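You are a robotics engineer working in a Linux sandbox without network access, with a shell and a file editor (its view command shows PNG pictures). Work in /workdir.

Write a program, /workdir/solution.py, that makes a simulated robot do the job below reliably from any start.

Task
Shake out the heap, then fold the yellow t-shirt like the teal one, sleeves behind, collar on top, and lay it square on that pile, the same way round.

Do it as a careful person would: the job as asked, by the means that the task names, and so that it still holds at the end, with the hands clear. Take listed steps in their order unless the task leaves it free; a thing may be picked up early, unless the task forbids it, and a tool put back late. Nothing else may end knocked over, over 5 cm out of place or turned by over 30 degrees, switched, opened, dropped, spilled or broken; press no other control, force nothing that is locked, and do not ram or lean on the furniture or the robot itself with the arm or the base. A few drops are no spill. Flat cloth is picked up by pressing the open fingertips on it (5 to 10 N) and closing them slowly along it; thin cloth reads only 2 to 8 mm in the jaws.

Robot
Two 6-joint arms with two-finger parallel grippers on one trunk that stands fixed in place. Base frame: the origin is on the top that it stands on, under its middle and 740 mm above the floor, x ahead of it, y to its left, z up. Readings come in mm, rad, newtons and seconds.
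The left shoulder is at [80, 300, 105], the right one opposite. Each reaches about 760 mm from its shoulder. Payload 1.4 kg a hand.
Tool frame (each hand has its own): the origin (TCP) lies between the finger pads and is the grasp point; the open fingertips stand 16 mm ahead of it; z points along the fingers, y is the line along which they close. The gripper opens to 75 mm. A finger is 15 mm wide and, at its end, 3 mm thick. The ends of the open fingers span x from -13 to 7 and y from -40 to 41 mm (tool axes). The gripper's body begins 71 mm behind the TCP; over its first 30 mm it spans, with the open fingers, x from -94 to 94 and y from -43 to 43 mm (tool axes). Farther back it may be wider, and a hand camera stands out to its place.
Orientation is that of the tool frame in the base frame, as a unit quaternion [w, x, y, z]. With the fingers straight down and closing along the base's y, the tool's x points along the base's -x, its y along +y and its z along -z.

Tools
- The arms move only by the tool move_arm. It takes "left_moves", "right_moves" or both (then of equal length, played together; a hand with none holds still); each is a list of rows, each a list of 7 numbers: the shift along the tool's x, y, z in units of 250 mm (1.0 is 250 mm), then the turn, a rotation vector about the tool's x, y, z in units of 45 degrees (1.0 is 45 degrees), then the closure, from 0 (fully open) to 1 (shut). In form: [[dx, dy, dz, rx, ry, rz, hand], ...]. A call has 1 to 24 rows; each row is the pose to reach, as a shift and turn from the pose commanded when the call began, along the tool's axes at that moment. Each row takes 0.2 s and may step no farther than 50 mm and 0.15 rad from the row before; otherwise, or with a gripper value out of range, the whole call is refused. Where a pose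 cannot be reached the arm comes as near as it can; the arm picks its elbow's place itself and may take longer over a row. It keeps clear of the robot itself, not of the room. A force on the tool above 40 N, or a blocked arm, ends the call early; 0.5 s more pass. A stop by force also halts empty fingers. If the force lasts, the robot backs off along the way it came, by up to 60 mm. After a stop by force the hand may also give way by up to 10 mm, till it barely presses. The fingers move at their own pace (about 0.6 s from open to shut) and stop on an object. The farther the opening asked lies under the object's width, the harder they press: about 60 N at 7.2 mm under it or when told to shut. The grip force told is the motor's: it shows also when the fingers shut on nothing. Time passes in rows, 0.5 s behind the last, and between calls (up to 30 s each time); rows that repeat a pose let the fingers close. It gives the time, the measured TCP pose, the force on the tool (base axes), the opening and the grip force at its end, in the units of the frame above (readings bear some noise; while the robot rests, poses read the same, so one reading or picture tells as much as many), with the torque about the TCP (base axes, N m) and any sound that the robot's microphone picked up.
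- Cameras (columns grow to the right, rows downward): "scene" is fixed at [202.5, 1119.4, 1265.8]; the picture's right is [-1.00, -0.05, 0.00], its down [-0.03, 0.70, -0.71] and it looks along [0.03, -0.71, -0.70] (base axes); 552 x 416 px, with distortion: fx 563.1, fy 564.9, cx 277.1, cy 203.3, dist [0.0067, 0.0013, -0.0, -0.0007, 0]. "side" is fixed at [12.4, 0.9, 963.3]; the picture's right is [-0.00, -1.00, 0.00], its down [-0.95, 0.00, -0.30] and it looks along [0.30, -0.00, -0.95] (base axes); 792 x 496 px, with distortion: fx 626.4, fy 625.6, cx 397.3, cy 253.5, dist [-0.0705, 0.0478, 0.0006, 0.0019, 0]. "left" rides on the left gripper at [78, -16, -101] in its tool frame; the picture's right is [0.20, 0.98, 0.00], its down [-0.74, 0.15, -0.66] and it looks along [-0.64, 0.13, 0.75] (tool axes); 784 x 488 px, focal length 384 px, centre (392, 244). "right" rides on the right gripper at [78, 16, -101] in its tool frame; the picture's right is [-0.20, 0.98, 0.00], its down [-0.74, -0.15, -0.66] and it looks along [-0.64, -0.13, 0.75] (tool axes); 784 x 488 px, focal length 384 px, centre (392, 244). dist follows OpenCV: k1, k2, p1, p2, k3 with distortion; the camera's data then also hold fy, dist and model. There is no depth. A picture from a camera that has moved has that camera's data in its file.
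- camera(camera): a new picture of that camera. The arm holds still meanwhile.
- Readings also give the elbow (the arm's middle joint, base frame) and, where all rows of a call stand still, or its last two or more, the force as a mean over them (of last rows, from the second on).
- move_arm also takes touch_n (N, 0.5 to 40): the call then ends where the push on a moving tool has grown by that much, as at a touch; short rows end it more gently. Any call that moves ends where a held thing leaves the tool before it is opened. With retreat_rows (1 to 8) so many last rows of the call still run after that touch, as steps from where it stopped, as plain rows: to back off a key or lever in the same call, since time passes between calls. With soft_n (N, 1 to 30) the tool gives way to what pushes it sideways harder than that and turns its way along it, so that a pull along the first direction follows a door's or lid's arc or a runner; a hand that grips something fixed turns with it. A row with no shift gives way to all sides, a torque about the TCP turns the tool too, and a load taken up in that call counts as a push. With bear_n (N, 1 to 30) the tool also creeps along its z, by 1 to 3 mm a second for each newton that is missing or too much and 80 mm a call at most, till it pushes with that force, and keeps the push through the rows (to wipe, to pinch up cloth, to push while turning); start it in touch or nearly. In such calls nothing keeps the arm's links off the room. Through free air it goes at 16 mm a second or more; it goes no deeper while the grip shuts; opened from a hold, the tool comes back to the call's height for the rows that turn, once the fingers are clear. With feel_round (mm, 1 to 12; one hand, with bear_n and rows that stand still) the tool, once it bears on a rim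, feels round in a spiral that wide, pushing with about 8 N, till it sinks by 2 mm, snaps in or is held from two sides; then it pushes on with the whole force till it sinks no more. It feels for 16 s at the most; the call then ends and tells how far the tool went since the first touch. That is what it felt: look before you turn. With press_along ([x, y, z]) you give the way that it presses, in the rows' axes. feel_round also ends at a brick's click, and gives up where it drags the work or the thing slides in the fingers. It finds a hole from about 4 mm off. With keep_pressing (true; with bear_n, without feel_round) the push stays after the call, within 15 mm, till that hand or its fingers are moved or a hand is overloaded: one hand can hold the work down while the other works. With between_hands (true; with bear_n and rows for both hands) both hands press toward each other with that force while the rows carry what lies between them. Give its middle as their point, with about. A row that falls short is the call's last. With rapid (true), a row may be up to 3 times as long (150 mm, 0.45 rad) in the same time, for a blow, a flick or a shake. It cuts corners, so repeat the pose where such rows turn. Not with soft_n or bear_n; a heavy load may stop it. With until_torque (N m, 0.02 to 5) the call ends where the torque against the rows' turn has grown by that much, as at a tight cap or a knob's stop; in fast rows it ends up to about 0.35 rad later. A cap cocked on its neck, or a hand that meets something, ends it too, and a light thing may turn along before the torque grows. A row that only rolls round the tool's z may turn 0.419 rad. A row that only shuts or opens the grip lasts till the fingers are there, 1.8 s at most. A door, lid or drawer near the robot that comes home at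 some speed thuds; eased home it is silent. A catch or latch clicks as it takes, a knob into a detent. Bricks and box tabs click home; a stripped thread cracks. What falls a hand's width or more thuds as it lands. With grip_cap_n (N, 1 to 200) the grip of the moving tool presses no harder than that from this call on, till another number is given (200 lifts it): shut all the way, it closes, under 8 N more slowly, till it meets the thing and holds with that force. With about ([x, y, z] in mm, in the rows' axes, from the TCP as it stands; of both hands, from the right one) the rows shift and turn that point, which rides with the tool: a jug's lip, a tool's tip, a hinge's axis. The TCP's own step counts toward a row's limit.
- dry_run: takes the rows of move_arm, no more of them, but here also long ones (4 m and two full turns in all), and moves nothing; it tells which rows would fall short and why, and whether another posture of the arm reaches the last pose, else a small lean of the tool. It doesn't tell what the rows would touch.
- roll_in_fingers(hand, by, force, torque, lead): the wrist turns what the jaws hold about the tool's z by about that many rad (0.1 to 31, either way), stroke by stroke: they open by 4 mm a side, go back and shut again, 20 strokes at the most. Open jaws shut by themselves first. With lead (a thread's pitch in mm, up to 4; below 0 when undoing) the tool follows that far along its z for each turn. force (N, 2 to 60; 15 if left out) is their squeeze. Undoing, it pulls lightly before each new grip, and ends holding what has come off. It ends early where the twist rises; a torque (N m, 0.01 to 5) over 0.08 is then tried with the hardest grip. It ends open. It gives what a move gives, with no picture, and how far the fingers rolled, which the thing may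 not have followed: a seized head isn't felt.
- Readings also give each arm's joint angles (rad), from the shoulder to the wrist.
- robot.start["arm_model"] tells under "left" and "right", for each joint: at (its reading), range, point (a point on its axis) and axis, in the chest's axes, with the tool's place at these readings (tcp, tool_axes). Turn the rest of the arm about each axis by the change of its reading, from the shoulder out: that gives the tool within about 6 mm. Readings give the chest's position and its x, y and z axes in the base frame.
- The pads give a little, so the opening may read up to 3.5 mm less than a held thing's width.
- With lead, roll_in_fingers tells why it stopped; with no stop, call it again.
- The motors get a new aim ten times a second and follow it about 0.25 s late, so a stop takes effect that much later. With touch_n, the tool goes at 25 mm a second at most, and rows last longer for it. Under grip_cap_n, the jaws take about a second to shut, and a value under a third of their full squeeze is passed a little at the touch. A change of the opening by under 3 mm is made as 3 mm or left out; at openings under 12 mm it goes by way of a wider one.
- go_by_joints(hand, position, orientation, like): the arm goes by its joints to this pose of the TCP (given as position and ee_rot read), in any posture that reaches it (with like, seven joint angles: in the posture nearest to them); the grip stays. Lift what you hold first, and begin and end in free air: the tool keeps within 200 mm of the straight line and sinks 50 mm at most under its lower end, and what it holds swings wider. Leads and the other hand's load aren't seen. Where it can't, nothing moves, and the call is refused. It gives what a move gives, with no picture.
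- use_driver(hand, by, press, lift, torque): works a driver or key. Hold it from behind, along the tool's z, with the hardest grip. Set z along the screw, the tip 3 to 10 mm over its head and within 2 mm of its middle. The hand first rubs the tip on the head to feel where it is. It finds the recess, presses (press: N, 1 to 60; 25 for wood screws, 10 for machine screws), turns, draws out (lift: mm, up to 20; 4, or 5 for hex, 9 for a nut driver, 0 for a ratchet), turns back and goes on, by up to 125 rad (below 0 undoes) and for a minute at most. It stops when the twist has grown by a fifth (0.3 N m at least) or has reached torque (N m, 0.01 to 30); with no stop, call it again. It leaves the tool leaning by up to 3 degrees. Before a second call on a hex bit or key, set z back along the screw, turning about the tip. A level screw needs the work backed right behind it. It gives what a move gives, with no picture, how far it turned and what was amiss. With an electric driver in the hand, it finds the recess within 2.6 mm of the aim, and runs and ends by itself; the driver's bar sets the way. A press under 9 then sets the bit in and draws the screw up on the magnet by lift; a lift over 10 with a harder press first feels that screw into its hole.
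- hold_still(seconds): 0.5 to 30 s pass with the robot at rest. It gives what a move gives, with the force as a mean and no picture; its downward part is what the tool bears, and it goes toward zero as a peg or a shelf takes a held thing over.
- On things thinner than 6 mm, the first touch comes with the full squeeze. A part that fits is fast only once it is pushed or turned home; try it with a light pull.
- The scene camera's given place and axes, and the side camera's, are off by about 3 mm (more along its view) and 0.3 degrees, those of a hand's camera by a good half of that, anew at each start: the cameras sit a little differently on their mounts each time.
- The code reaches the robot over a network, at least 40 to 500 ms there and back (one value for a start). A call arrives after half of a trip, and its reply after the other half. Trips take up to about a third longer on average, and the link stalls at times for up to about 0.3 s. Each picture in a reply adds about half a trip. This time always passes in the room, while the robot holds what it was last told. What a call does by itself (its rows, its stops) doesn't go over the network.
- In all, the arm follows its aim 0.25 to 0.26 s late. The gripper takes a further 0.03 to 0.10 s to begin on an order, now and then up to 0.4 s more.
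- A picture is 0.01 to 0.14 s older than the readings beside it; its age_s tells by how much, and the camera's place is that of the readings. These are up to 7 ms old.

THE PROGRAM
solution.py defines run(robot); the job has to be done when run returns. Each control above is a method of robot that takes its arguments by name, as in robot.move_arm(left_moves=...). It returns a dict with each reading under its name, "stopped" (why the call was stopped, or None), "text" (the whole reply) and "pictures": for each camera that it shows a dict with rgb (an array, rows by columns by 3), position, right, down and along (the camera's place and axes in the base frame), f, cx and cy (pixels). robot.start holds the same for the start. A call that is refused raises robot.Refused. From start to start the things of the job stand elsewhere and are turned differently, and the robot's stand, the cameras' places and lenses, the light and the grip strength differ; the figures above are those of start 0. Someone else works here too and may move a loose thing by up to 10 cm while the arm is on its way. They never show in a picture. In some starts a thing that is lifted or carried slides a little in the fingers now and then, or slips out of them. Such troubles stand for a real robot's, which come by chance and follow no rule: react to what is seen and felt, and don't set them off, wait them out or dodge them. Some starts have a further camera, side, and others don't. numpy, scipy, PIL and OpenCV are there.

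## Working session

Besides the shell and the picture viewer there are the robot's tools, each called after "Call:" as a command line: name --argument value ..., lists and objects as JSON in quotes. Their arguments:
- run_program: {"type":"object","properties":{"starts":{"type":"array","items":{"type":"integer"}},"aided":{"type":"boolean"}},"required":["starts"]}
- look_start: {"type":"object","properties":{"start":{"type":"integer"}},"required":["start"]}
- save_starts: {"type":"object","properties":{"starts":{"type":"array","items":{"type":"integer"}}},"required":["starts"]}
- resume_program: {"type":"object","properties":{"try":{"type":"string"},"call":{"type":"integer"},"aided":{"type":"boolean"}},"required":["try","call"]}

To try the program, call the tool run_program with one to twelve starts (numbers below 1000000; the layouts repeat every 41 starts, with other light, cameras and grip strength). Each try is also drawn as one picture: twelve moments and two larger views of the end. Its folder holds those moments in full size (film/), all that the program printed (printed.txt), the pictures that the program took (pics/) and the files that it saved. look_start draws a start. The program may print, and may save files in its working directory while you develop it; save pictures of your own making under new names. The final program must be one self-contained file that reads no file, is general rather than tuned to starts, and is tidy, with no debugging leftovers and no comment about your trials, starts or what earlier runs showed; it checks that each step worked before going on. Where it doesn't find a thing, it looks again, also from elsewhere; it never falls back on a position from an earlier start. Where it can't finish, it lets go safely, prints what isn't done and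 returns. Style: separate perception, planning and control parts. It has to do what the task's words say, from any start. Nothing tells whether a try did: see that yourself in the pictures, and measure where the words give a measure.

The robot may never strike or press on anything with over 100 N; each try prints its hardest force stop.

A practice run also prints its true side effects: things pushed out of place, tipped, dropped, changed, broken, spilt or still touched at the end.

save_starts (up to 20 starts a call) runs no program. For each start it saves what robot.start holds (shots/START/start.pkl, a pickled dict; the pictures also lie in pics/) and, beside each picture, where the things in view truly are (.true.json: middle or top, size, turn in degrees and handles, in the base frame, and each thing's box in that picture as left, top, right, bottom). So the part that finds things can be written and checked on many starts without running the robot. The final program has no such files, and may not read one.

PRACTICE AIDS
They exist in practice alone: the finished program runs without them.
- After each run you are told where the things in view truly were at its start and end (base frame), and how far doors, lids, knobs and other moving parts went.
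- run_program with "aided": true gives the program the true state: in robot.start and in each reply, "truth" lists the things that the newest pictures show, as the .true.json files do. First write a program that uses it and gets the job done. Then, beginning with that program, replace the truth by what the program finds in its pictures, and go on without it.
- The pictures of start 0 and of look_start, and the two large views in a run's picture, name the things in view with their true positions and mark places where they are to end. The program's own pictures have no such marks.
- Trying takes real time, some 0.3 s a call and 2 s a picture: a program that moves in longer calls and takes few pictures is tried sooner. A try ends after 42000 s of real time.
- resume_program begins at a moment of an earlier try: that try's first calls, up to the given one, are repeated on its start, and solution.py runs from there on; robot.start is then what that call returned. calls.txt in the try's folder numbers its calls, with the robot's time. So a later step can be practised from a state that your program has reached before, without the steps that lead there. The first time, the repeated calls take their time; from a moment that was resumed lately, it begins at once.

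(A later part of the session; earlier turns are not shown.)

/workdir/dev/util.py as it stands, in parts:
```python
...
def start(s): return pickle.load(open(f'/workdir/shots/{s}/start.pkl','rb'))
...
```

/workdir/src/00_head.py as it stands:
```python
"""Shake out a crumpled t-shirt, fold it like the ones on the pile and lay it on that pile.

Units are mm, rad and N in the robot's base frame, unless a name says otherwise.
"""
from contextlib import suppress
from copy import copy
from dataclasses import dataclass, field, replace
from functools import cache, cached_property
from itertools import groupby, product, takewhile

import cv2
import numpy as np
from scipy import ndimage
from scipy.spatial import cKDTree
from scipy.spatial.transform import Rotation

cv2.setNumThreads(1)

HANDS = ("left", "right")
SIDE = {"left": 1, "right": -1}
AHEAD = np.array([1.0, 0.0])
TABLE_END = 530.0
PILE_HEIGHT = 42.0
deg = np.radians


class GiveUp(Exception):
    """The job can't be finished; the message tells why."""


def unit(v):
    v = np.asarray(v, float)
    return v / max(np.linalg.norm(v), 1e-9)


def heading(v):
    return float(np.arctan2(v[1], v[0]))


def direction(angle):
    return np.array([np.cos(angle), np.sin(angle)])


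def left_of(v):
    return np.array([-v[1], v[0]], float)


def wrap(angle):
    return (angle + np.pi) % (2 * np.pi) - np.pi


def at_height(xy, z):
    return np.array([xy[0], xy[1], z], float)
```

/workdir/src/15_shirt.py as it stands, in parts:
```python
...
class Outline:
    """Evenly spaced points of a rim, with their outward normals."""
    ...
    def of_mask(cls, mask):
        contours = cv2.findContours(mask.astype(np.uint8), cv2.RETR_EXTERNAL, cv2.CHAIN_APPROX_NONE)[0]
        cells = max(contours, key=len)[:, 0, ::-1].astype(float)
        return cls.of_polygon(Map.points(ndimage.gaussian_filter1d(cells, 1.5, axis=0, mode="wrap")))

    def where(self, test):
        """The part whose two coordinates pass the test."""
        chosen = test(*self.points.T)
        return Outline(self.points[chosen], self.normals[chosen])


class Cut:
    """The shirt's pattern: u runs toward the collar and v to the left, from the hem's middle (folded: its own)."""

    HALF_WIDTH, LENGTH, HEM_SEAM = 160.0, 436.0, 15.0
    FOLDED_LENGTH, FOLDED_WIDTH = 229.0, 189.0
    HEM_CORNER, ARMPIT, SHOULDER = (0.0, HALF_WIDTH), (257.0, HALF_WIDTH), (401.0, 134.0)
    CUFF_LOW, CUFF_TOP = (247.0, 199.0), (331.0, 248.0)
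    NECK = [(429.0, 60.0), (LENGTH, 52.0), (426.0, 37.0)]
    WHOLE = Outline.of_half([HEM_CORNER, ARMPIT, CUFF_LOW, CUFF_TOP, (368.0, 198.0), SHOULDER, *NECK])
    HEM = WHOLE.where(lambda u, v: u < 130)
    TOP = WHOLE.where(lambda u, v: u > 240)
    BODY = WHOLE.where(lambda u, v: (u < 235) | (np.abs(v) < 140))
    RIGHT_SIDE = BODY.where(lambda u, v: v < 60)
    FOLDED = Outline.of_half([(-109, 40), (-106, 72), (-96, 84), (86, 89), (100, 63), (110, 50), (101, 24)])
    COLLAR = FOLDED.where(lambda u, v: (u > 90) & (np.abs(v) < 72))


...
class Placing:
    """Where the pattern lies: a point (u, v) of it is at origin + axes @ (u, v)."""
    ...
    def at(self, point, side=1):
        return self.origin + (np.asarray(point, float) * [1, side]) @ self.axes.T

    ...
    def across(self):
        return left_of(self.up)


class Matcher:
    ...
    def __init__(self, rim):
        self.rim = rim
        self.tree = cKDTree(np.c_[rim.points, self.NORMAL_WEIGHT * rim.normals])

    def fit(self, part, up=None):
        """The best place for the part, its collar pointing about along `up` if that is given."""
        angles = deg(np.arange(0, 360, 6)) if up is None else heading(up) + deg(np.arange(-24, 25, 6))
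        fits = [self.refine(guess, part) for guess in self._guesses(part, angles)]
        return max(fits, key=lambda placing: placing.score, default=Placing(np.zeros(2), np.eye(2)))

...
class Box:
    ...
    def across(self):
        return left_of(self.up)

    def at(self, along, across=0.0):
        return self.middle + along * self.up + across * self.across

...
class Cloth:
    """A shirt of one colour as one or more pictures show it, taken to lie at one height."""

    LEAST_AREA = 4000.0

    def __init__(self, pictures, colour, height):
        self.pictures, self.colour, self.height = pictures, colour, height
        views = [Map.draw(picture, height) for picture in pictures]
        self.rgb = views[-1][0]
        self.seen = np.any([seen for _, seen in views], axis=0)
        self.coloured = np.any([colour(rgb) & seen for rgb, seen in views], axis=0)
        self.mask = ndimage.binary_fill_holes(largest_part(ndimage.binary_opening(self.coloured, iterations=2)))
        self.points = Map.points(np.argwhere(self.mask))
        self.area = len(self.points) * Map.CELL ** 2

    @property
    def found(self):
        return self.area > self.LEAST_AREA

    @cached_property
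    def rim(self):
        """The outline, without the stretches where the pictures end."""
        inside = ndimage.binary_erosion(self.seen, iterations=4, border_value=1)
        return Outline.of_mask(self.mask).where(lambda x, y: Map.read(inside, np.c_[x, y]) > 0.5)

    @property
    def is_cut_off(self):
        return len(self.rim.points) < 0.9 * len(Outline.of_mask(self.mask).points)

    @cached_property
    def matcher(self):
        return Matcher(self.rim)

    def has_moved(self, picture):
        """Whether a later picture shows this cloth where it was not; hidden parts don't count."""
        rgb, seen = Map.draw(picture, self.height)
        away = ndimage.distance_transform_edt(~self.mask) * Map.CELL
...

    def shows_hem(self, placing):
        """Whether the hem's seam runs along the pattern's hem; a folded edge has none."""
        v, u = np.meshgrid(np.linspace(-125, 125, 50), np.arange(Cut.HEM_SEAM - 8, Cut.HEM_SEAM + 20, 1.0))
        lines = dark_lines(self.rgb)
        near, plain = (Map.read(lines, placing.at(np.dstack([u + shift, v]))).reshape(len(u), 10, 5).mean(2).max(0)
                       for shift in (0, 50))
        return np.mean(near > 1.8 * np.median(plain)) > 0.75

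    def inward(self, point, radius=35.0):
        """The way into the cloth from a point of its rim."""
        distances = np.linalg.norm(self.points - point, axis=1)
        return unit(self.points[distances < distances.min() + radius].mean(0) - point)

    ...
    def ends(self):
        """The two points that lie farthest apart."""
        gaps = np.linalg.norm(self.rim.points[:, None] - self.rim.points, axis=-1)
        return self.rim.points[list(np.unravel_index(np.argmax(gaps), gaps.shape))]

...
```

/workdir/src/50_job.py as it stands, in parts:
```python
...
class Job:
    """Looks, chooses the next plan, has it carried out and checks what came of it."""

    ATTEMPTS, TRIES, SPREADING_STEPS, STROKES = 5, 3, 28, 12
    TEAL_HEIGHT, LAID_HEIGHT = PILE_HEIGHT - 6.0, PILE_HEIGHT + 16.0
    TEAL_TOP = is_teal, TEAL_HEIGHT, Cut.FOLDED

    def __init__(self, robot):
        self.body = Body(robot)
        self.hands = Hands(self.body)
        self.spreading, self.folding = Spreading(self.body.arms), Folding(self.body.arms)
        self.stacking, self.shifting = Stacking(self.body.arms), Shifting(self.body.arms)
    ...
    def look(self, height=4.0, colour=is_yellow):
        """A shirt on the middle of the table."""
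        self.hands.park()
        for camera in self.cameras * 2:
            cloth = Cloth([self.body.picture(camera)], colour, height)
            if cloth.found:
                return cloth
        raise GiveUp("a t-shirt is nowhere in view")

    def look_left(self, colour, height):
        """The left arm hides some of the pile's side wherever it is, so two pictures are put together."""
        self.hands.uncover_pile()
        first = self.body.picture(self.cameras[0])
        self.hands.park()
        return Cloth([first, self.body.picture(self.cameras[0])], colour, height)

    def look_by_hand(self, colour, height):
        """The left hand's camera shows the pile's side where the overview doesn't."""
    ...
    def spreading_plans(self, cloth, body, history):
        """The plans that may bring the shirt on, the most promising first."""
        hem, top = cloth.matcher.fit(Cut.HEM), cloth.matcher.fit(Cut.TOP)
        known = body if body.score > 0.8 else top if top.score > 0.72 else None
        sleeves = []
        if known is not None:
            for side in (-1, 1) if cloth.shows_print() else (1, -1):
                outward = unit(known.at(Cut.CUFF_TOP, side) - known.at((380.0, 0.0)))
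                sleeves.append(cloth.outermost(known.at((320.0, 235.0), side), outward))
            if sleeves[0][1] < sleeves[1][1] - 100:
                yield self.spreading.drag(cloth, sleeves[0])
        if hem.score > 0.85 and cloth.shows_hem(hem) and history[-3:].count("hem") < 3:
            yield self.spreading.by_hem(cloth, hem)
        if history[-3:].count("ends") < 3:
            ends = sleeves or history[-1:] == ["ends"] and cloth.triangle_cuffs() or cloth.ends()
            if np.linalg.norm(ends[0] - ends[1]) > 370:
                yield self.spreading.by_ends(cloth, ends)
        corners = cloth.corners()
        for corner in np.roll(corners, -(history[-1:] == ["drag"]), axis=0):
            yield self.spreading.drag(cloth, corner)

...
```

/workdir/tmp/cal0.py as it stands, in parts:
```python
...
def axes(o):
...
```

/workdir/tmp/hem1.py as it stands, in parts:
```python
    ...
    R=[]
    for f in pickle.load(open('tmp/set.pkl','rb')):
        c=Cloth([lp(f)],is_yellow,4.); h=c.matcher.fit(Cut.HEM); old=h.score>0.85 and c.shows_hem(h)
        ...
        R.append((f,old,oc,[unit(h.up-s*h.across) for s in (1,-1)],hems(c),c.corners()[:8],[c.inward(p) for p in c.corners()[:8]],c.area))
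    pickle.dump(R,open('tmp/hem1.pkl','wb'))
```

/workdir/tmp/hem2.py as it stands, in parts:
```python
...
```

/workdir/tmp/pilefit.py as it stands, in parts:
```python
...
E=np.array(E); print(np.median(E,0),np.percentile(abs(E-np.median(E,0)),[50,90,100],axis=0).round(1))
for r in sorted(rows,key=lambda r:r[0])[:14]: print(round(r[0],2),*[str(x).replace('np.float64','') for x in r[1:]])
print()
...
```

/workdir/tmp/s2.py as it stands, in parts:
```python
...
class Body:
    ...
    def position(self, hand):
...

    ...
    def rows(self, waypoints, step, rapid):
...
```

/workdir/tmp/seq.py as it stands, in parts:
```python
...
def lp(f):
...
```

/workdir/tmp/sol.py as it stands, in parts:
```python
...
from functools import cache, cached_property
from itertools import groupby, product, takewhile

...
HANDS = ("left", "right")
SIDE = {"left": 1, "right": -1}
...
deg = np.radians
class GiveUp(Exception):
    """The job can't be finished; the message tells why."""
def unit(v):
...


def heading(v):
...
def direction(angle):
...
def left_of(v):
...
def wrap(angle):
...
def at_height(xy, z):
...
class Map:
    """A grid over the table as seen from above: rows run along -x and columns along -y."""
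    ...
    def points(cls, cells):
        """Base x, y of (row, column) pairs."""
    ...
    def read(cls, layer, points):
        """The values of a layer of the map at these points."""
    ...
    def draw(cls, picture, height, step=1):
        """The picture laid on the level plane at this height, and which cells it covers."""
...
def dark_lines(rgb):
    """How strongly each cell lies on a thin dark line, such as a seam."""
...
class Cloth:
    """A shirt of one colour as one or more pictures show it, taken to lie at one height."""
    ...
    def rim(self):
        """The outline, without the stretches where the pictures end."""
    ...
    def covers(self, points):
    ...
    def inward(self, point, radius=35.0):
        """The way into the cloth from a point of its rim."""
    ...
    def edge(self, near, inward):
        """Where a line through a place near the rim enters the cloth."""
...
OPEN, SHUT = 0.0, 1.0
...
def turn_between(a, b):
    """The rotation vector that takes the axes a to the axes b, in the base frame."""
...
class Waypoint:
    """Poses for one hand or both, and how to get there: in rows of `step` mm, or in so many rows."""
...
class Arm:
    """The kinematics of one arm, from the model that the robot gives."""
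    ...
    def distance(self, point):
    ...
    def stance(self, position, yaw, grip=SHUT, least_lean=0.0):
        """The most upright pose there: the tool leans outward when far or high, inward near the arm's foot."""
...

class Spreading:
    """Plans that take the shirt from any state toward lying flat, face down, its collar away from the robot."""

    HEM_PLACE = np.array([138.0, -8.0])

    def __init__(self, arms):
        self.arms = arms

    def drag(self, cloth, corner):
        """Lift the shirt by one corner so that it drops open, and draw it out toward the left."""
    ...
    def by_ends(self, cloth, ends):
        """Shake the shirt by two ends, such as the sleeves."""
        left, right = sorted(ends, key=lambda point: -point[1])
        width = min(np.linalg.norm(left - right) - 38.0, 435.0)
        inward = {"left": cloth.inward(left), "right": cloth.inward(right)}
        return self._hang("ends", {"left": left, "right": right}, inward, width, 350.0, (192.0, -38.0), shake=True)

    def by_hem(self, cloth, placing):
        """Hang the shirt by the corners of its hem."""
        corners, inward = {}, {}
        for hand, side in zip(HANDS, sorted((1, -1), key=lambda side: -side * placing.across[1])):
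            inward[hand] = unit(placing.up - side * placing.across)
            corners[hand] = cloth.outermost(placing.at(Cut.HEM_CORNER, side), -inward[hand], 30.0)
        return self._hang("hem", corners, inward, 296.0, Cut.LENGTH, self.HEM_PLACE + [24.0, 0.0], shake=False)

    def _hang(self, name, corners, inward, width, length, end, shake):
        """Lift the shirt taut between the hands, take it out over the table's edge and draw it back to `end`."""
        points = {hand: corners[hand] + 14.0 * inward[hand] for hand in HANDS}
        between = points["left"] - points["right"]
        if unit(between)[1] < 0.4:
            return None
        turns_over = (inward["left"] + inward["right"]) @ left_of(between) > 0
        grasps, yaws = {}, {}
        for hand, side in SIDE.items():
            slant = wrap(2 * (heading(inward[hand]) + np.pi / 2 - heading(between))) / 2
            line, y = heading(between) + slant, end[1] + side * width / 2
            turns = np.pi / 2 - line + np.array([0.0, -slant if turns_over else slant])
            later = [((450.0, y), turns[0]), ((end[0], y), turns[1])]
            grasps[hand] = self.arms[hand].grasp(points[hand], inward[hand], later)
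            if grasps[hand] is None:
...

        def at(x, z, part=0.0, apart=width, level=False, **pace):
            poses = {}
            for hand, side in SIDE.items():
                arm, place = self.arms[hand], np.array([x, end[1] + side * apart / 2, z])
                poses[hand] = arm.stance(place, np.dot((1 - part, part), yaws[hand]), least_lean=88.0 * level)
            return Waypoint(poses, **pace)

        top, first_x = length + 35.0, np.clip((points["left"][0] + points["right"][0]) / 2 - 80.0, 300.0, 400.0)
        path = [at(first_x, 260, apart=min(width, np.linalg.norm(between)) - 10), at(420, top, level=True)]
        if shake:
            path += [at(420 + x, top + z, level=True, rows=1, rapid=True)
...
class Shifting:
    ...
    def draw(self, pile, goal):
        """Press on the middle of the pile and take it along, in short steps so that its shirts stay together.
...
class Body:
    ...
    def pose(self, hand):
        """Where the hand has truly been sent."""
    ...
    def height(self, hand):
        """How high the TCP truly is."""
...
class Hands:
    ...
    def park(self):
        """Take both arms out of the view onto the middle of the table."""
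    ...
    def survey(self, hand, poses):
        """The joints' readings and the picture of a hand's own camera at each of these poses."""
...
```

View /workdir/tmp/a.png

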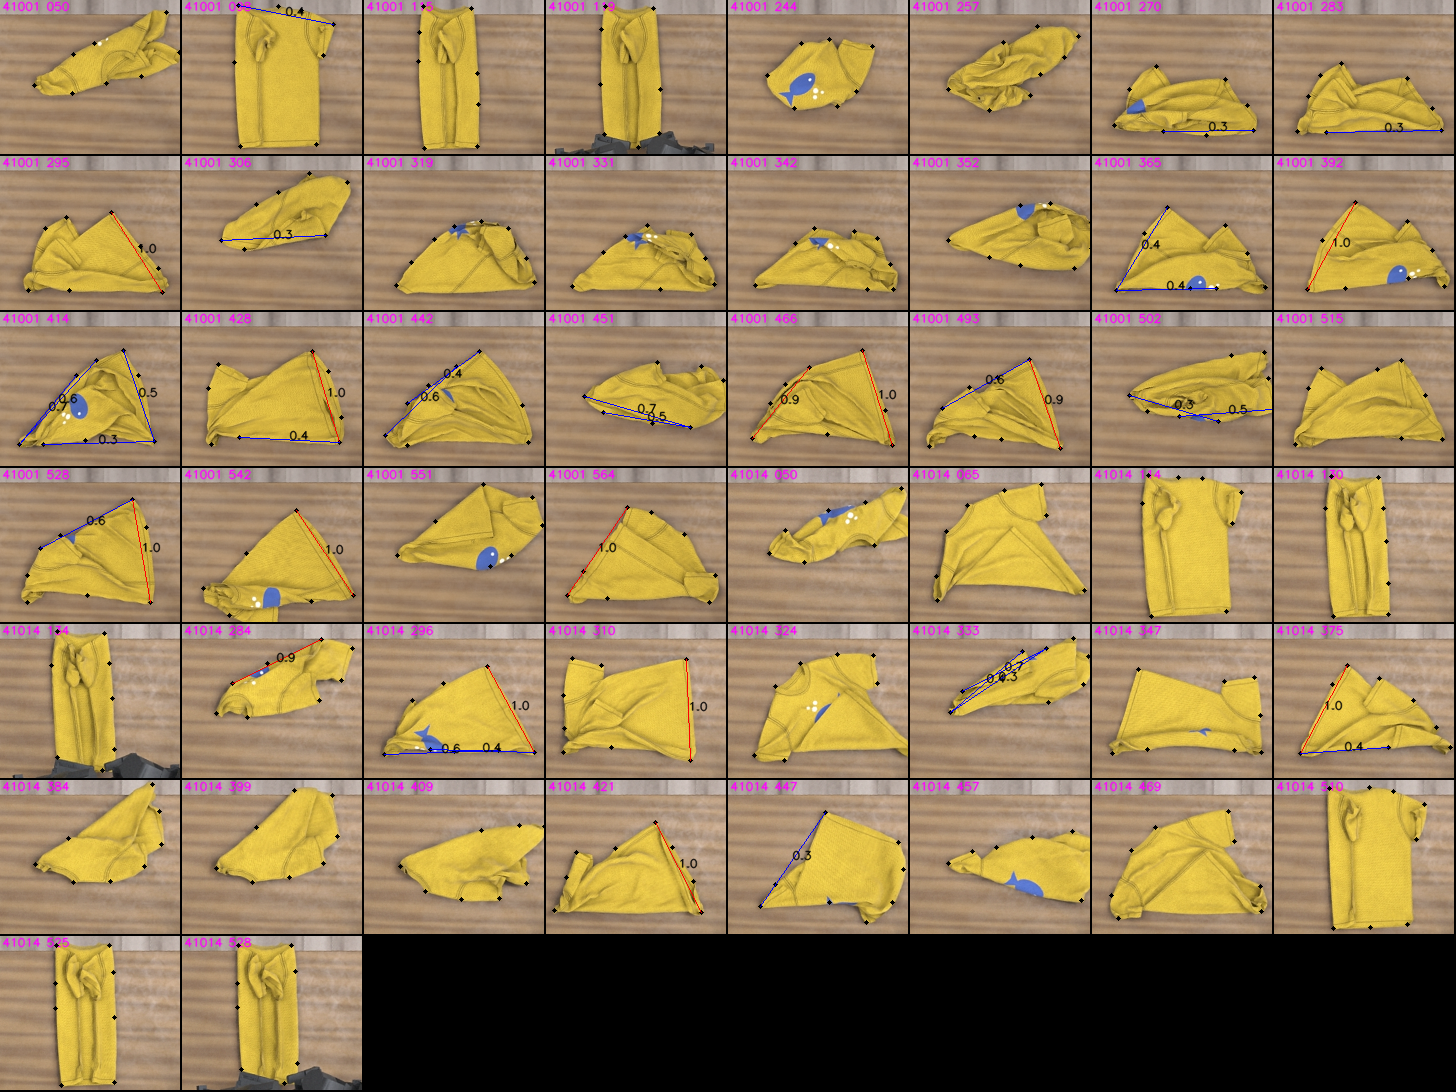

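```bash
cd /workdir && python3 - <<'E'
import sys; sys.path.insert(0,'/workdir/tmp')
from seq import *
from sol import *
R=pickle.load(open('tmp/hem1.pkl','rb')); d=[];an=[];fo=[]
for f,old,oc,inw,H,C,I,_ in R:
    if not(H and H[0][0]>0.75): continue
    c=Cloth([lp(f)],is_yellow,4.); g=ndimage.gaussian_filter(c.mask.astype(np.float32), 22.0 / Map.CELL)
    if old:
        a,b=H[0][4:6]; fo.append(Map.read(g,np.array([a,b])).max())
        for p,i in zip(oc,inw):
            q=min((a,b),key=lambda q:np.linalg.norm(q-p)); d.append(np.linalg.norm(q-p)); an.append(np.degrees(abs(wrap(heading(c.inward(q))-heading(i)))))
            if d[-1]>10: print('far',f[-28:],d[-1])
    else: print(f[-26:],[(h[0],Map.read(g,np.array(h[4:6])).round(2).tolist()) for h in H if h[0]>0.75].__repr__().replace('np.float64','')[:150])
print(np.percentile(d,[50,90,99]),np.percentile(an,[50,90,99]),np.percentile(fo,[0,50,90,100]))
E
```

```text
tart5107/pics/065_side.png [((0.8), [0.3199999928474426, 0.3799999952316284])]
tart5124/pics/111_side.png [((1.0), [0.36000001430511475, 0.5])]
tart5131/pics/051_side.png [((1.0), [0.3100000023841858, 0.36000001430511475])]
tart5138/pics/050_side.png [((0.8), [0.2800000011920929, 0.3499999940395355])]
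tart6169/pics/051_side.png [((0.8), [0.3100000023841858, 0.4699999988079071])]
art41001/pics/295_side.png [((1.0), [0.30000001192092896, 0.3100000023841858])]
art41001/pics/392_side.png [((1.0), [0.3100000023841858, 0.3499999940395355])]
art41001/pics/428_side.png [((1.0), [0.3499999940395355, 0.36000001430511475])]
art41001/pics/466_side.png [((1.0), [0.27000001072883606, 0.30000001192092896]), ((0.9), [0.3100000023841858, 0.49000000953674316])]
art41001/pics/493_side.png [((0.9), [0.2800000011920929, 0.3100000023841858])]
art41001/pics/528_side.png [((1.0), [0.33000001311302185, 0.33000001311302185])]
art41001/pics/542_side.png [((1.0), [0.30000001192092896, 0.3199999928474426])]
art41001/pics/564_side.png [((1.0), [0.33000001311302185, 0.33000001311302185])]
art41014/pics/284_side.png [((0.9), [0.44999998807907104, 0.4699999988079071])]
art41014/pics/296_side.png [((1.0), [0.25, 0.3199999928474426])]
art41014/pics/310_side.png [((1.0), [0.3100000023841858, 0.33000001311302185])]
art41014/pics/375_side.png [((1.0), [0.28999999165534973, 0.30000001192092896])]
art41014/pics/421_side.png [((1.0), [0.2800000011920929, 0.28999999165534973])]
far start41014/pics/494_side.png 15.937057331105471
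art41024/pics/051_side.png [((0.8), [0.46000000834465027, 0.49000000953674316])]
art41024/pics/149_side.png [((1.0), [0.25999999046325684, 0.4399999976158142])]
art41024/pics/304_side.png [((0.9), [0.33000001311302185, 0.4300000071525574]), ((0.8), [0.3199999928474426, 0.3499999940395355])]
art41024/pics/457_side.png [((1.0), [0.2800000011920929, 0.3199999928474426])]
art41024/pics/469_side.png [((1.0), [0.30000001192092896, 0.3199999928474426])]
art41024/pics/652_side.png [((1.0), [0.3199999928474426, 0.3700000047683716])]
art41026/pics/050_side.png [((0.8), [0.33000001311302185, 0.3700000047683716])]
[0.         3.97448817 7.97089005] [ 4.22850322 13.99391049 20.53904615] [0.29983965 0.33984135 0.37592068 0.40727061]
```

```bash
cd /workdir && python3 tmp/hem2.py "(not old and best>0.75 and not ('41001' in f or '41014' in f)) or '41014/pics/494' in f" 0,None 2.2 6
```

```text
Counter({(False, False): 210, (True, True): 92, (False, True): 25})
13
```

View /workdir/tmp/a.png

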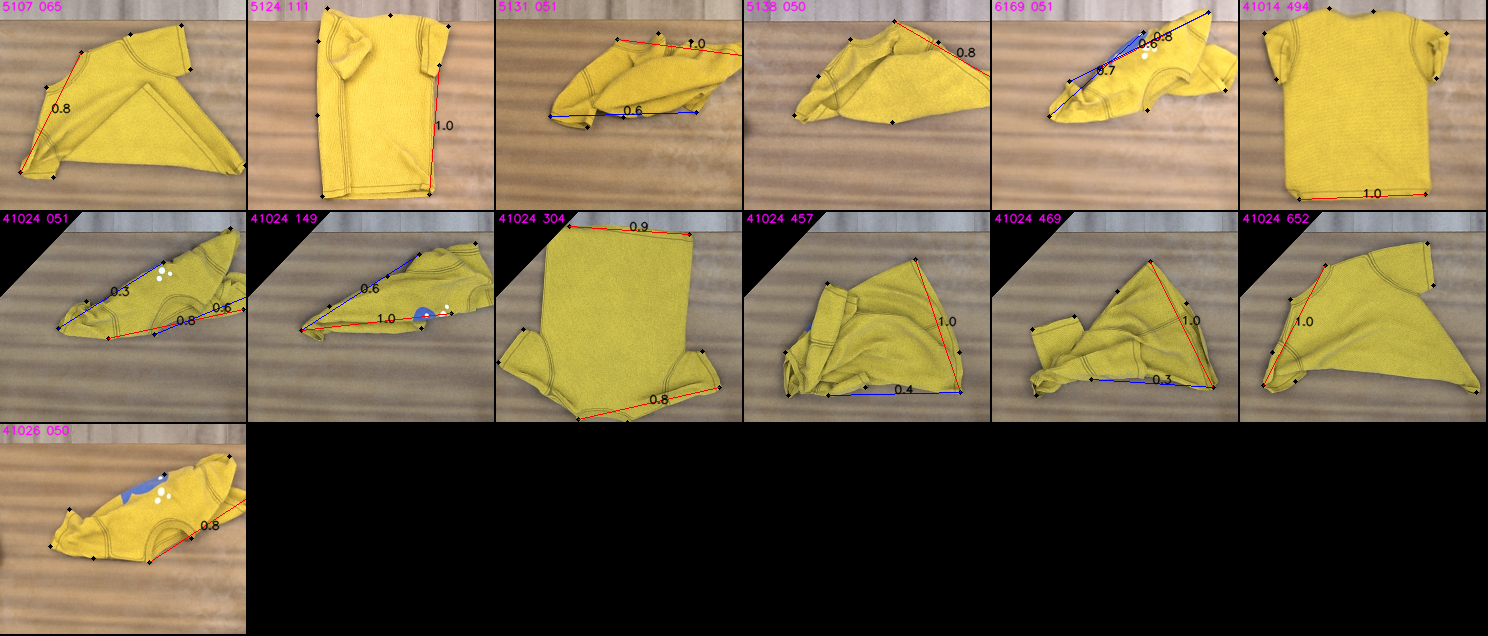

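```bash
cd /workdir && cat > tmp/hem3.py <<'E'
import sys; sys.path.insert(0,'/workdir/tmp')
from seq import *
from sol import *
R=pickle.load(open('tmp/hem1.pkl','rb')); rows={'old':[],'new':[],'false':[]}
for f,old,oc,inw,H,C,I,_ in R:
    H=[h for h in H if h[0]>0.45]
    if not H: continue
    c=Cloth([lp(f)],is_yellow,4.); g=ndimage.gaussian_filter(c.mask.astype(np.float32), 22.0 / Map.CELL); lines=dark_lines(c.rgb)
    for k,(s,L,o0,o1,a,b,near,plain) in enumerate(H):
        name=f.split('start')[1].replace('/pics/',' ')[:-9]
        true=k==0 and s>0.75 and (('41001' in f or '41014' in f) and name!='41014 284' or name in('41024 304','41024 457','41024 469'))
        kind='old' if old and k==0 else 'new' if true else 'false'
        inward=unit(left_of(b-a)); inward*=np.sign((c.points.mean(0)-a)@inward)
        chord=np.linspace(a,b,62)[6:-6]; rim=np.array([c.edge(p,inward) for p in chord]); off=(rim-chord)@inward
        t=np.linspace(-1,1,50); rough=np.abs(off-np.polyval(np.polyfit(t,off,2),t)).max()
        thr=1.8*np.median(plain.max(0)); d=near.argmax(0)+7
        deep=c.covers(rim[10:40]+130*inward).mean()
        rows[kind].append((name,s,np.mean(near[2:16].max(0)>thr),off.max(),rough,Map.read(g,np.array([a,b])).max(),deep,np.ptp(c.points@inward),L))
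np.set_printoptions(precision=2,suppress=True,linewidth=150)
print('s narrow concave rough fill deep extent L')
print(np.percentile([r[1:] for r in rows['old']],[0,5,50,95,100],axis=0))
for k in ('new','false'):
    print(k)
    for r in rows[k]:
        if k=='new' or r[1]>0.65 and r[5]<0.45: print(r[0].ljust(12),np.array(r[1:]))
E
python3 tmp/hem3.py
```

```text
s narrow concave rough fill deep extent L
[[  1.     0.8   -8.     0.63   0.3    1.   316.58 278.48]
 [  1.     1.    -5.     0.87   0.31   1.   323.13 290.85]
 [  1.     1.    -2.     1.38   0.34   1.   405.55 306.18]
 [  1.     1.     1.     2.18   0.39   1.   423.11 317.38]
 [  1.     1.     5.     2.9    0.41   1.   429.3  321.26]]
new
41001 295    [  1.     1.    -5.     2.18   0.31   1.   371.5  284.27]
41001 392    [  1.     1.   -11.     3.11   0.35   1.   393.07 296.76]
41001 428    [  1.     1.   -15.     2.53   0.36   1.   416.03 286.43]
41001 466    [  1.     0.7   -3.     1.05   0.3    1.   408.98 297.56]
41001 493    [  0.9    0.9   -4.     1.93   0.31   1.   388.18 280.91]
41001 528    [  1.     1.   -14.     3.07   0.33   1.   408.41 312.75]
41001 542    [  1.     1.    -8.     2.26   0.32   1.   399.23 306.78]
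41001 564    [  1.     1.    10.     3.77   0.33   1.   374.98 319.01]
41014 296    [  1.     1.    -1.     1.14   0.32   1.   405.37 293.81]
41014 310    [  1.     1.    -4.     1.63   0.33   1.   397.7  301.71]
41014 375    [  1.     1.    -7.     2.86   0.3    1.   402.41 298.9 ]
41014 421    [  1.     1.    -3.     4.56   0.29   1.   412.68 303.31]
41024 304    [  0.9    0.8   -1.     2.64   0.43   1.   433.13 266.06]
41024 457    [  1.     1.    -7.     3.77   0.32   1.   389.33 307.35]
41024 469    [  1.     1.   -12.     5.41   0.32   1.   389.15 310.2 ]
false
5107 065     [  0.8    0.8    1.    13.82   0.38   0.93 470.09 294.55]
5114 053     [  0.7    0.6   31.    16.37   0.4    0.8  168.44 280.47]
5117 066     [  0.7    0.7    3.    14.73   0.37   0.83 463.93 285.37]
5128 066     [  0.7    0.5   12.    14.35   0.37   1.   471.52 299.55]
5131 051     [  1.     1.     5.    19.5    0.36   0.87 232.03 304.8 ]
5138 050     [  0.8    0.7    5.     7.14   0.35   0.63 307.84 311.89]
41001 451    [  0.7    0.7   -3.     4.45   0.45   1.   220.32 331.41]
41016 052    [  0.7    0.7   30.    21.36   0.35   1.   198.4  297.96]
41024 149    [  1.     1.     1.    16.39   0.44   0.07 179.23 330.76]
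41024 304    [  0.8    0.4    1.    14.32   0.35   1.   453.77 317.4 ]
41024 652    [  1.     1.     0.    14.6    0.37   0.8  461.44 297.69]
41026 050    [  0.8    0.8    8.     6.83   0.37   1.   213.37 267.74]
```

```bash
cd /workdir && python3 - <<'E'
def sub(p,old,new):
    s=open(p).read(); assert s.count(old)==1,(p,old); open(p,'w').write(s.replace(old,new))
sub('src/00_head.py','from itertools import groupby','from itertools import combinations, groupby')
p='src/15_shirt.py'
sub(p,'''    HEM = WHOLE.where(lambda u, v: u < 130)
''','')
s=open(p).read(); i=s.index('    def shows_hem'); j=s.index('    def inward(')
open(p,'w').write(s[:i]+'''    def hem(self):
        """Where the pattern lies by its hem, if that shows from corner to corner; else None."""
        for first, second in combinations(self.corners()[:7], 2):
            up = left_of(unit(second - first))
            up *= np.sign((self.points.mean(0) - first) @ up)
            if 260 < np.linalg.norm(second - first) < 345 and self._is_hem(np.linspace(first, second, 62)[6:-6], up):
                return Placing((first + second) / 2, np.array([up, left_of(up)]).T)
        return None

    def _is_hem(self, chord, up):
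        """Whether the rim runs along these points in a smooth, flat bow and has a seam; a folded edge has none."""
        rim, steps = np.array([self.edge(point, up) for point in chord]), np.arange(len(chord))
        bow = (rim - chord) @ up
        if np.abs(bow).max() > 35 or np.abs(bow - np.polyval(np.polyfit(steps, bow, 2), steps)).max() > 6:
            return False
        lines, depths = dark_lines(self.rgb), np.arange(Cut.HEM_SEAM - 8, Cut.HEM_SEAM + 15)[:, None, None]
        near, plain = (Map.read(lines, rim + (depths + more) * up).reshape(len(depths), 10, -1).mean(2).max(0)
                       for more in (0, 50))
        return np.mean(near > 1.8 * np.median(plain)) > 0.85

'''+s[j:])
sub(p,'''    """A shirt of one colour as one or more pictures show it, taken to lie at one height."""
''','''    """A shirt of one colour as one or more pictures show it, taken to lie at one height.

    A `patch` is a further picture that counts only where the last one ends.
    """
''')
sub(p,'''    def __init__(self, pictures, colour, height):
        self.pictures, self.colour, self.height = pictures, colour, height
        views = [Map.draw(picture, height) for picture in pictures]
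''','''    def __init__(self, pictures, colour, height, patch=None):
        self.pictures, self.colour, self.height = pictures, colour, height
        views = [Map.draw(picture, height) for picture in pictures]
        if patch is not None:
            (rgb, seen), (patch_rgb, patch_seen) = views[-1], Map.draw(patch, height)
            views[-1] = np.where(seen[..., None], rgb, patch_rgb), seen | patch_seen
''')
sub(p,'''    @cached_property
    def rim(self):
        """The outline, without the stretches where the pictures end."""
        inside = ndimage.binary_erosion(self.seen, iterations=4, border_value=1)
        return Outline.of_mask(self.mask).where(lambda x, y: Map.read(inside, np.c_[x, y]) > 0.5)

    @property
    def is_cut_off(self):
        return len(self.rim.points) < 0.9 * len(Outline.of_mask(self.mask).points)
''','''    def _in_view(self, x, y):
        return Map.read(ndimage.binary_erosion(self.seen, iterations=4, border_value=1), np.c_[x, y]) > 0.5

    @cached_property
    def rim(self):
        """The outline, without the stretches where the pictures end."""
        return Outline.of_mask(self.mask).where(self._in_view)

    @cached_property
    def cut(self):
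        """The points of those stretches."""
        return Outline.of_mask(self.mask).where(lambda x, y: ~self._in_view(x, y)).points

    @property
    def is_cut_off(self):
        return len(self.cut) > 12
''')
p='src/30_plans.py'
sub(p,'''class Spreading:
''','''def view_of(arm, place):
    """A pose from which a hand's camera sees a place on the table, just beyond the open fingers."""
    bearing = arm.bearing(place)
    return arm.stance(at_height(arm.foot + max(arm.distance(place) - 190.0, 175.0) * direction(bearing), 190.0),
                      bearing, OPEN)


class Spreading:
''')
sub(p,'''        left, right = sorted(ends, key=lambda point: -point[1])
''','''        left, right = sorted(ends, key=lambda point: -point[1])
        if unit(left - right)[1] < 0.4:
            return None
''')
sub(p,'''        """Hang the shirt by the corners of its hem."""
        corners, inward = {}, {}
        for hand, side in zip(HANDS, sorted((1, -1), key=lambda side: -side * placing.across[1])):
''','''        """Hang the shirt by the corners of its hem, which are shared out so that the arms don't cross."""
        def nearer_right(side):
            corner = placing.at(Cut.HEM_CORNER, side)
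            return self.arms["left"].distance(corner) - self.arms["right"].distance(corner)

        corners, inward = {}, {}
        for hand, side in zip(HANDS, sorted((1, -1), key=nearer_right)):
''')
sub(p,'''        if unit(between)[1] < 0.4:
            return None
''','')
sub(p,'''        def at(x, z, part=0.0, apart=width, level=False, **pace):
            poses = {}
            for hand, side in SIDE.items():
                arm, place = self.arms[hand], np.array([x, end[1] + side * apart / 2, z])
                poses[hand] = arm.stance(place, np.dot((1 - part, part), yaws[hand]), least_lean=88.0 * level)
            return Waypoint(poses, **pace)

        top, first_x = length + 35.0, np.clip((points["left"][0] + points["right"][0]) / 2 - 80.0, 300.0, 400.0)
        path = [at(first_x, 260, apart=min(width, np.linalg.norm(between)) - 10), at(420, top, level=True)]
''','''        def at(x, z, part=0.0, apart=width, y=end[1], askew=0.0, level=False, **pace):
            poses = {}
            for hand, side in SIDE.items():
                place = at_height([x, y] + side * apart / 2 * left_of(direction(askew)), z)
                yaw = np.dot((1 - part, part), yaws[hand]) + askew
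                poses[hand] = self.arms[hand].stance(place, yaw, least_lean=88.0 * level)
            return Waypoint(poses, **pace)

        middle, skew = (points["left"] + points["right"]) / 2, heading(-left_of(between))
        top, first_x = length + 35.0, np.clip(middle[0] - 80.0, 300.0, 400.0)
        slack = min(width, np.linalg.norm(between)) - 10
        path = [at(first_x, 260, apart=slack), at(420, top, level=True)]
        if abs(skew) > deg(50):
            path.insert(0, at(middle[0], 160, apart=slack, y=(middle[1] + end[1]) / 2, askew=skew / 2))
''')
p='src/50_job.py'
sub(p,'''        hem, top = cloth.matcher.fit(Cut.HEM), cloth.matcher.fit(Cut.TOP)
''','''        hem, top = cloth.hem(), cloth.matcher.fit(Cut.TOP)
''')
sub(p,'''if hem.score > 0.85 and cloth.shows_hem(hem) and history''','''if hem is not None and history''')
sub(p,'''            if cloth.found:
                return cloth
        raise GiveUp("a t-shirt is nowhere in view")
''','''            if cloth.found:
                return self.look_beyond(cloth) if cloth.is_cut_off else cloth
        raise GiveUp("a t-shirt is nowhere in view")

    def look_beyond(self, cloth):
        """The nearer hand's camera adds the part of a shirt that the overview cuts off."""
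        place = cloth.cut.mean(0)
        hand = "left" if place[1] > 0 else "right"
        (_, patch), = self.hands.survey(hand, [view_of(self.body.arms[hand], place)])
        self.hands.park()
        return Cloth(cloth.pictures, cloth.colour, cloth.height, patch)
''')
sub(p,"STROKES = 5, 3, 28, 12","STROKES = 5, 3, 36, 12")
E
cat src/*.py > tmp/sol.py; awk 'length>120' tmp/sol.py; sed -n '/def _hang/,/def at(x/p' src/30_plans.py; cat dev/fake.py
```

```text
    def _hang(self, name, corners, inward, width, length, end, shake):
        """Lift the shirt taut between the hands, take it out over the table's edge and draw it back to `end`."""
        points = {hand: corners[hand] + 14.0 * inward[hand] for hand in HANDS}
        between = points["left"] - points["right"]
        turns_over = (inward["left"] + inward["right"]) @ left_of(between) > 0
        grasps, yaws = {}, {}
        for hand, side in SIDE.items():
            slant = wrap(2 * (heading(inward[hand]) + np.pi / 2 - heading(between))) / 2
            line, y = heading(between) + slant, end[1] + side * width / 2
            turns = np.pi / 2 - line + np.array([0.0, -slant if turns_over else slant])
            later = [((450.0, y), turns[0]), ((end[0], y), turns[1])]
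            grasps[hand] = self.arms[hand].grasp(points[hand], inward[hand], later)
            if grasps[hand] is None:
                return None
            yaws[hand] = grasps[hand].ideal_yaw + turns

        def at(x, z, part=0.0, apart=width, y=end[1], askew=0.0, level=False, **pace):
"""a kinematic stand-in for the robot, to catch plain errors before a run"""
import sys,os,pickle,json,glob,copy,numpy as np
from scipy.spatial.transform import Rotation as Rot
class Fake:
    class Refused(Exception): pass
    def __init__(s,n,run=None,k=None):
        s.start=pickle.load(open(f'/workdir/shots/{n}/start.pkl','rb'))
        s.start['truth']=json.load(open(f'/workdir/shots/{n}/pics/000_side.true.json'))['things']
        s.st=copy.deepcopy(s.start); s.pics=dict(s.start['pictures'])
        if run:
            sys.path.insert(0,'/workdir/dev'); from view import shots,loadpic
            T=[x for x in shots(glob.glob(f'/workdir/runs/{run}')[0]) if x['n']==int(k)][0]; s.pics['side']=loadpic(T['f'])
            for t in s.start['truth']+s.st['truth']:
                if 'yellow' in t['name']: t.update(own_corners=T['own'],neck=T['neck'])
    def out(s):
        import solution as S
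        for h in ('left','right'):
            q=s.st[h+'_ee_rot']; a=S.Arm(s.start['arm_model'][h],np.array(s.start['chest position']))
            s.st[h+'_joint angles']=np.insert(a.nearest(S.Pose(np.array(s.st[h+'_position']),Rot.from_quat([*q[1:],q[0]]).as_matrix()))[0],2,0).tolist()
        return dict(s.st,text='',stopped=None)
    def camera(s,camera): return dict(s.out(),pictures={camera:s.pics[camera]})
    def dry_run(s,**kw): return dict(text='all rows are reached',stopped=None)
    def hold_still(s,seconds): s.st['time']+=seconds; return s.out()
    def go_by_joints(s,hand,position,orientation,like=None):
        s.st[hand+'_position']=list(position); s.st[hand+'_ee_rot']=list(orientation); s.st['time']+=2; return s.out()
    def move_arm(s,rapid=False,**kw):
        for h in ('left','right'):
            if h+'_moves' not in kw: continue
            m=np.array(kw[h+'_moves']); assert len(m)<=24
            q=s.st[h+'_ee_rot']; R=Rot.from_quat([*q[1:],q[0]]); k=3 if rapid else 1
            mm=np.r_[np.zeros((1,7)),m]
            assert np.linalg.norm(np.diff(mm[:,:3],axis=0),axis=1).max()*250<=50*k
            rr=Rot.from_rotvec(mm[:,3:6]*np.pi/4); assert (rr[:-1].inv()*rr[1:]).magnitude().max()<=0.15*k
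            if np.linalg.norm(np.diff(mm[:,3:6],axis=0),axis=1).max()*np.pi/4>0.15*k: print('rotvec step',np.linalg.norm(np.diff(mm[:,3:6],axis=0),axis=1).max()*np.pi/4)
            s.st[h+'_position']=(np.array(s.st[h+'_position'])+R.apply(m[-1,:3]*250)).tolist()
            q=(R*rr[-1]).as_quat(); s.st[h+'_ee_rot']=[q[3],*q[:3]]; s.st[h+'_finger_gap']=round(max(75*(1-m[-1,6]),4),1); s.st[h+'_finger_force']=50.*(m[-1,6]>.95)
        s.st['time']=round(s.st['time']+0.7+0.2*len(m),1)
        return s.out()
if __name__=='__main__':
    n=int(sys.argv[1]); d=f'/workdir/tmp/fake_start{n}'; os.makedirs(d,exist_ok=True); os.chdir(d)
    if os.path.exists('log.txt'): os.remove('log.txt')
    sys.path.insert(0,'/workdir'); import solution
    if os.environ.get('NOPRINT'): solution.Cloth.shows_print=lambda s: False
    if os.environ.get('STEPS'): solution.Job.SPREADING_STEPS=int(os.environ['STEPS'])
    solution.Calibration.true_arm=lambda c: c.model.corrected(np.radians([.5,-.5,1,5,-3,3]),np.array([2.,-3,1]))
    if os.environ.get('EXEC'): exec(os.environ['EXEC'],solution.__dict__)
    solution.run(Fake(n,*sys.argv[2:])); print(open('log.txt').read() if os.path.exists('log.txt') else '')
```

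```bash
cd /workdir && python3 - <<'E'
def sub(p,old,new):
    s=open(p).read(); assert s.count(old)==1,(p,old); open(p,'w').write(s.replace(old,new))
p='src/30_plans.py'
sub(p,'''        between = points["left"] - points["right"]
        turns_over = (inward["left"] + inward["right"]) @ left_of(between) > 0
''','''        middle, between = (points["left"] + points["right"]) / 2, points["left"] - points["right"]
        skew, turns_over = heading(-left_of(between)), (inward["left"] + inward["right"]) @ left_of(between) > 0
''')
sub(p,'''            slant = wrap(2 * (heading(inward[hand]) + np.pi / 2 - heading(between))) / 2
            line, y = heading(between) + slant, end[1] + side * width / 2
            turns = np.pi / 2 - line + np.array([0.0, -slant if turns_over else slant])
''','''            slant, y = wrap(2 * (heading(inward[hand]) - skew)) / 2, end[1] + side * width / 2
            turns = np.array([0.0, -slant if turns_over else slant]) - skew - slant
''')
sub(p,'''        middle, skew = (points["left"] + points["right"]) / 2, heading(-left_of(between))
''','')
E
cat src/*.py > tmp/sol.py; cat old/src_071/*.py > tmp/sol_old.py; cat > tmp/cmp.py <<'E'
import sys; sys.path.insert(0,'/workdir/tmp')
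from seq import *
import sol_old
from multiprocessing import Pool
s=start(0)
def mk(S): return S.Spreading({h:S.Arm(s['arm_model'][h],np.array(s['chest position'])) for h in S.HANDS})
N,O=mk(sol),mk(sol_old)
def one(f):
    name=f.split('start')[1].replace('/pics/',' ')[:-9]
    c=sol.Cloth([lp(f)],sol.is_yellow,4.); o=sol_old.Cloth([lp(f)],sol_old.is_yellow,4.)
    h=c.hem(); ho=o.matcher.fit(sol_old.Cut.HEM); po=O.by_hem(o,ho) if ho.score>0.85 and o.shows_hem(ho) else None
    p=h and N.by_hem(c,h); cut=f'CUT {len(c.cut)} {c.cut.mean(0).round()}' if c.is_cut_off else ''
    if p and po:
        d=max(np.linalg.norm(p.grasps[k].pose.position-po.grasps[k].pose.position) for k in p.grasps)
        t=max(np.linalg.norm(sol.turn_between(a.poses[k].axes,b.poses[k].axes)) for a,b in zip(p.path[::-1],po.path[::-1]) for k in p.grasps)
        if d>5 or t>0.15 or cut: print(name,'same',round(d),round(np.degrees(t)),cut,flush=True)
    elif h or po:
        print(name,'old',bool(po),'hem',h and (h.at(sol.Cut.HEM_CORNER).round(),h.at(sol.Cut.HEM_CORNER,-1).round()),p and {k[0]:(g.pose.position[:2].round().tolist(),round(np.degrees(g.yaw-g.ideal_yaw)),round(np.degrees(np.arccos(min(1,-g.pose.axes[2,2]))))) for k,g in p.grasps.items()},cut,flush=True)
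    elif cut: print(name,cut,flush=True)
Pool(2).map(one,pickle.load(open('tmp/set.pkl','rb')))
E
time python3 tmp/cmp.py | sed 's/array//g' | sort -n
```

```text
5124 111 old False hem (([ 125., -147.]), ([ 444., -172.])) None 
41001 295 old False hem (([ 146., -249.]), ([416., -76.])) {'l': ([387.0, -83.0], 0, 20), 'r': ([188.0, -239.0], -8, 0)} 
41001 378 old False hem (([503.,  94.]), ([191., 166.])) {'l': ([214.0, 150.0], 0, 0), 'r': ([476.0, 90.0], -30, 35)} 
41001 392 old False hem (([440.,  -0.]), ([160., 155.])) {'l': ([178.0, 137.0], 0, 0), 'r': ([416.0, 2.0], 0, 0)} 
41001 428 old False hem (([ 163., -229.]), ([ 469., -136.])) {'l': ([439.0, -138.0], 30, 35), 'r': ([188.0, -214.0], 0, 0)} 
41001 466 old False hem (([ 159., -246.]), ([ 464., -149.])) {'l': ([441.0, -146.0], 38, 35), 'r': ([182.0, -235.0], 0, 0)} 
41001 479 old False hem (([ 183., -250.]), ([ 485., -146.])) {'l': ([461.0, -144.0], 45, 35), 'r': ([200.0, -233.0], 0, 0)} 
41001 493 old False hem (([ 143., -207.]), ([ 445., -101.])) {'l': ([413.0, -105.0], 0, 35), 'r': ([171.0, -191.0], 0, 0)} 
41001 515 old False hem (([ 164., -267.]), ([ 449., -121.])) {'l': ([411.0, -130.0], 0, 35), 'r': ([200.0, -245.0], -7, 0)} 
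41001 528 old False hem (([ 163., -203.]), ([ 478., -148.])) {'l': ([461.0, -144.0], 53, 35), 'r': ([177.0, -194.0], 0, 0)} 
41001 542 old False hem (([ 181., -267.]), ([447., -88.])) {'l': ([428.0, -89.0], 0, 28), 'r': ([193.0, -251.0], -15, 0)} 
41001 564 old False hem (([451.,   6.]), ([186., 185.])) {'l': ([189.0, 171.0], 0, 0), 'r': ([438.0, -0.0], 0, 10)} 
41014 296 old False hem (([ 173., -266.]), ([ 454., -114.])) {'l': ([429.0, -116.0], 8, 35), 'r': ([188.0, -247.0], -7, 0)} 
41014 310 old False hem (([ 152., -184.]), ([ 472., -170.])) None 
41014 361 old False hem (([476.,  88.]), ([162., 146.])) {'l': ([179.0, 133.0], 0, 0), 'r': ([456.0, 82.0], -22, 35)} 
41014 375 old False hem (([454.,  25.]), ([172., 176.])) {'l': ([185.0, 158.0], 0, 0), 'r': ([430.0, 29.0], 0, 10)} 
41014 421 old False hem (([ 165., -220.]), ([450., -74.])) {'l': ([429.0, -73.0], 0, 28), 'r': ([180.0, -205.0], 0, 0)} 
41014 435 old False hem (([ 185., -245.]), ([ 497., -174.])) None 
41024 097 same 0 2 CUT 49 [483. 150.]
41024 116 CUT 21 [461. 172.]
41024 133 CUT 22 [460. 172.]
41024 212 same 0 0 CUT 36 [495. 139.]
41024 304 CUT 18 [517. 118.]
41024 362 same 0 0 CUT 39 [498. 136.]
41024 457 old False hem (([ 168., -228.]), ([ 471., -125.])) {'l': ([452.0, -120.0], 30, 35), 'r': ([183.0, -215.0], 0, 0)} 
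41024 469 old False hem (([ 180., -240.]), ([466., -96.])) {'l': ([447.0, -97.0], 8, 35), 'r': ([203.0, -231.0], -7, 0)} 
41024 528 same 0 2 CUT 35 [494. 140.]
41024 560 same 0 0 CUT 40 [499. 135.]
41024 675 same 0 0 CUT 39 [496. 138.]
41024 706 old False hem (([404., 143.]), ([96., 57.])) {'l': ([424.0, 136.0], 0, 0), 'r': ([135.0, 58.0], 0, 0)} 
887195 067 same 0 0 CUT 23 [ 199. -227.]
real	1m26.862s
user	2m36.362s
sys	0m6.478s
```

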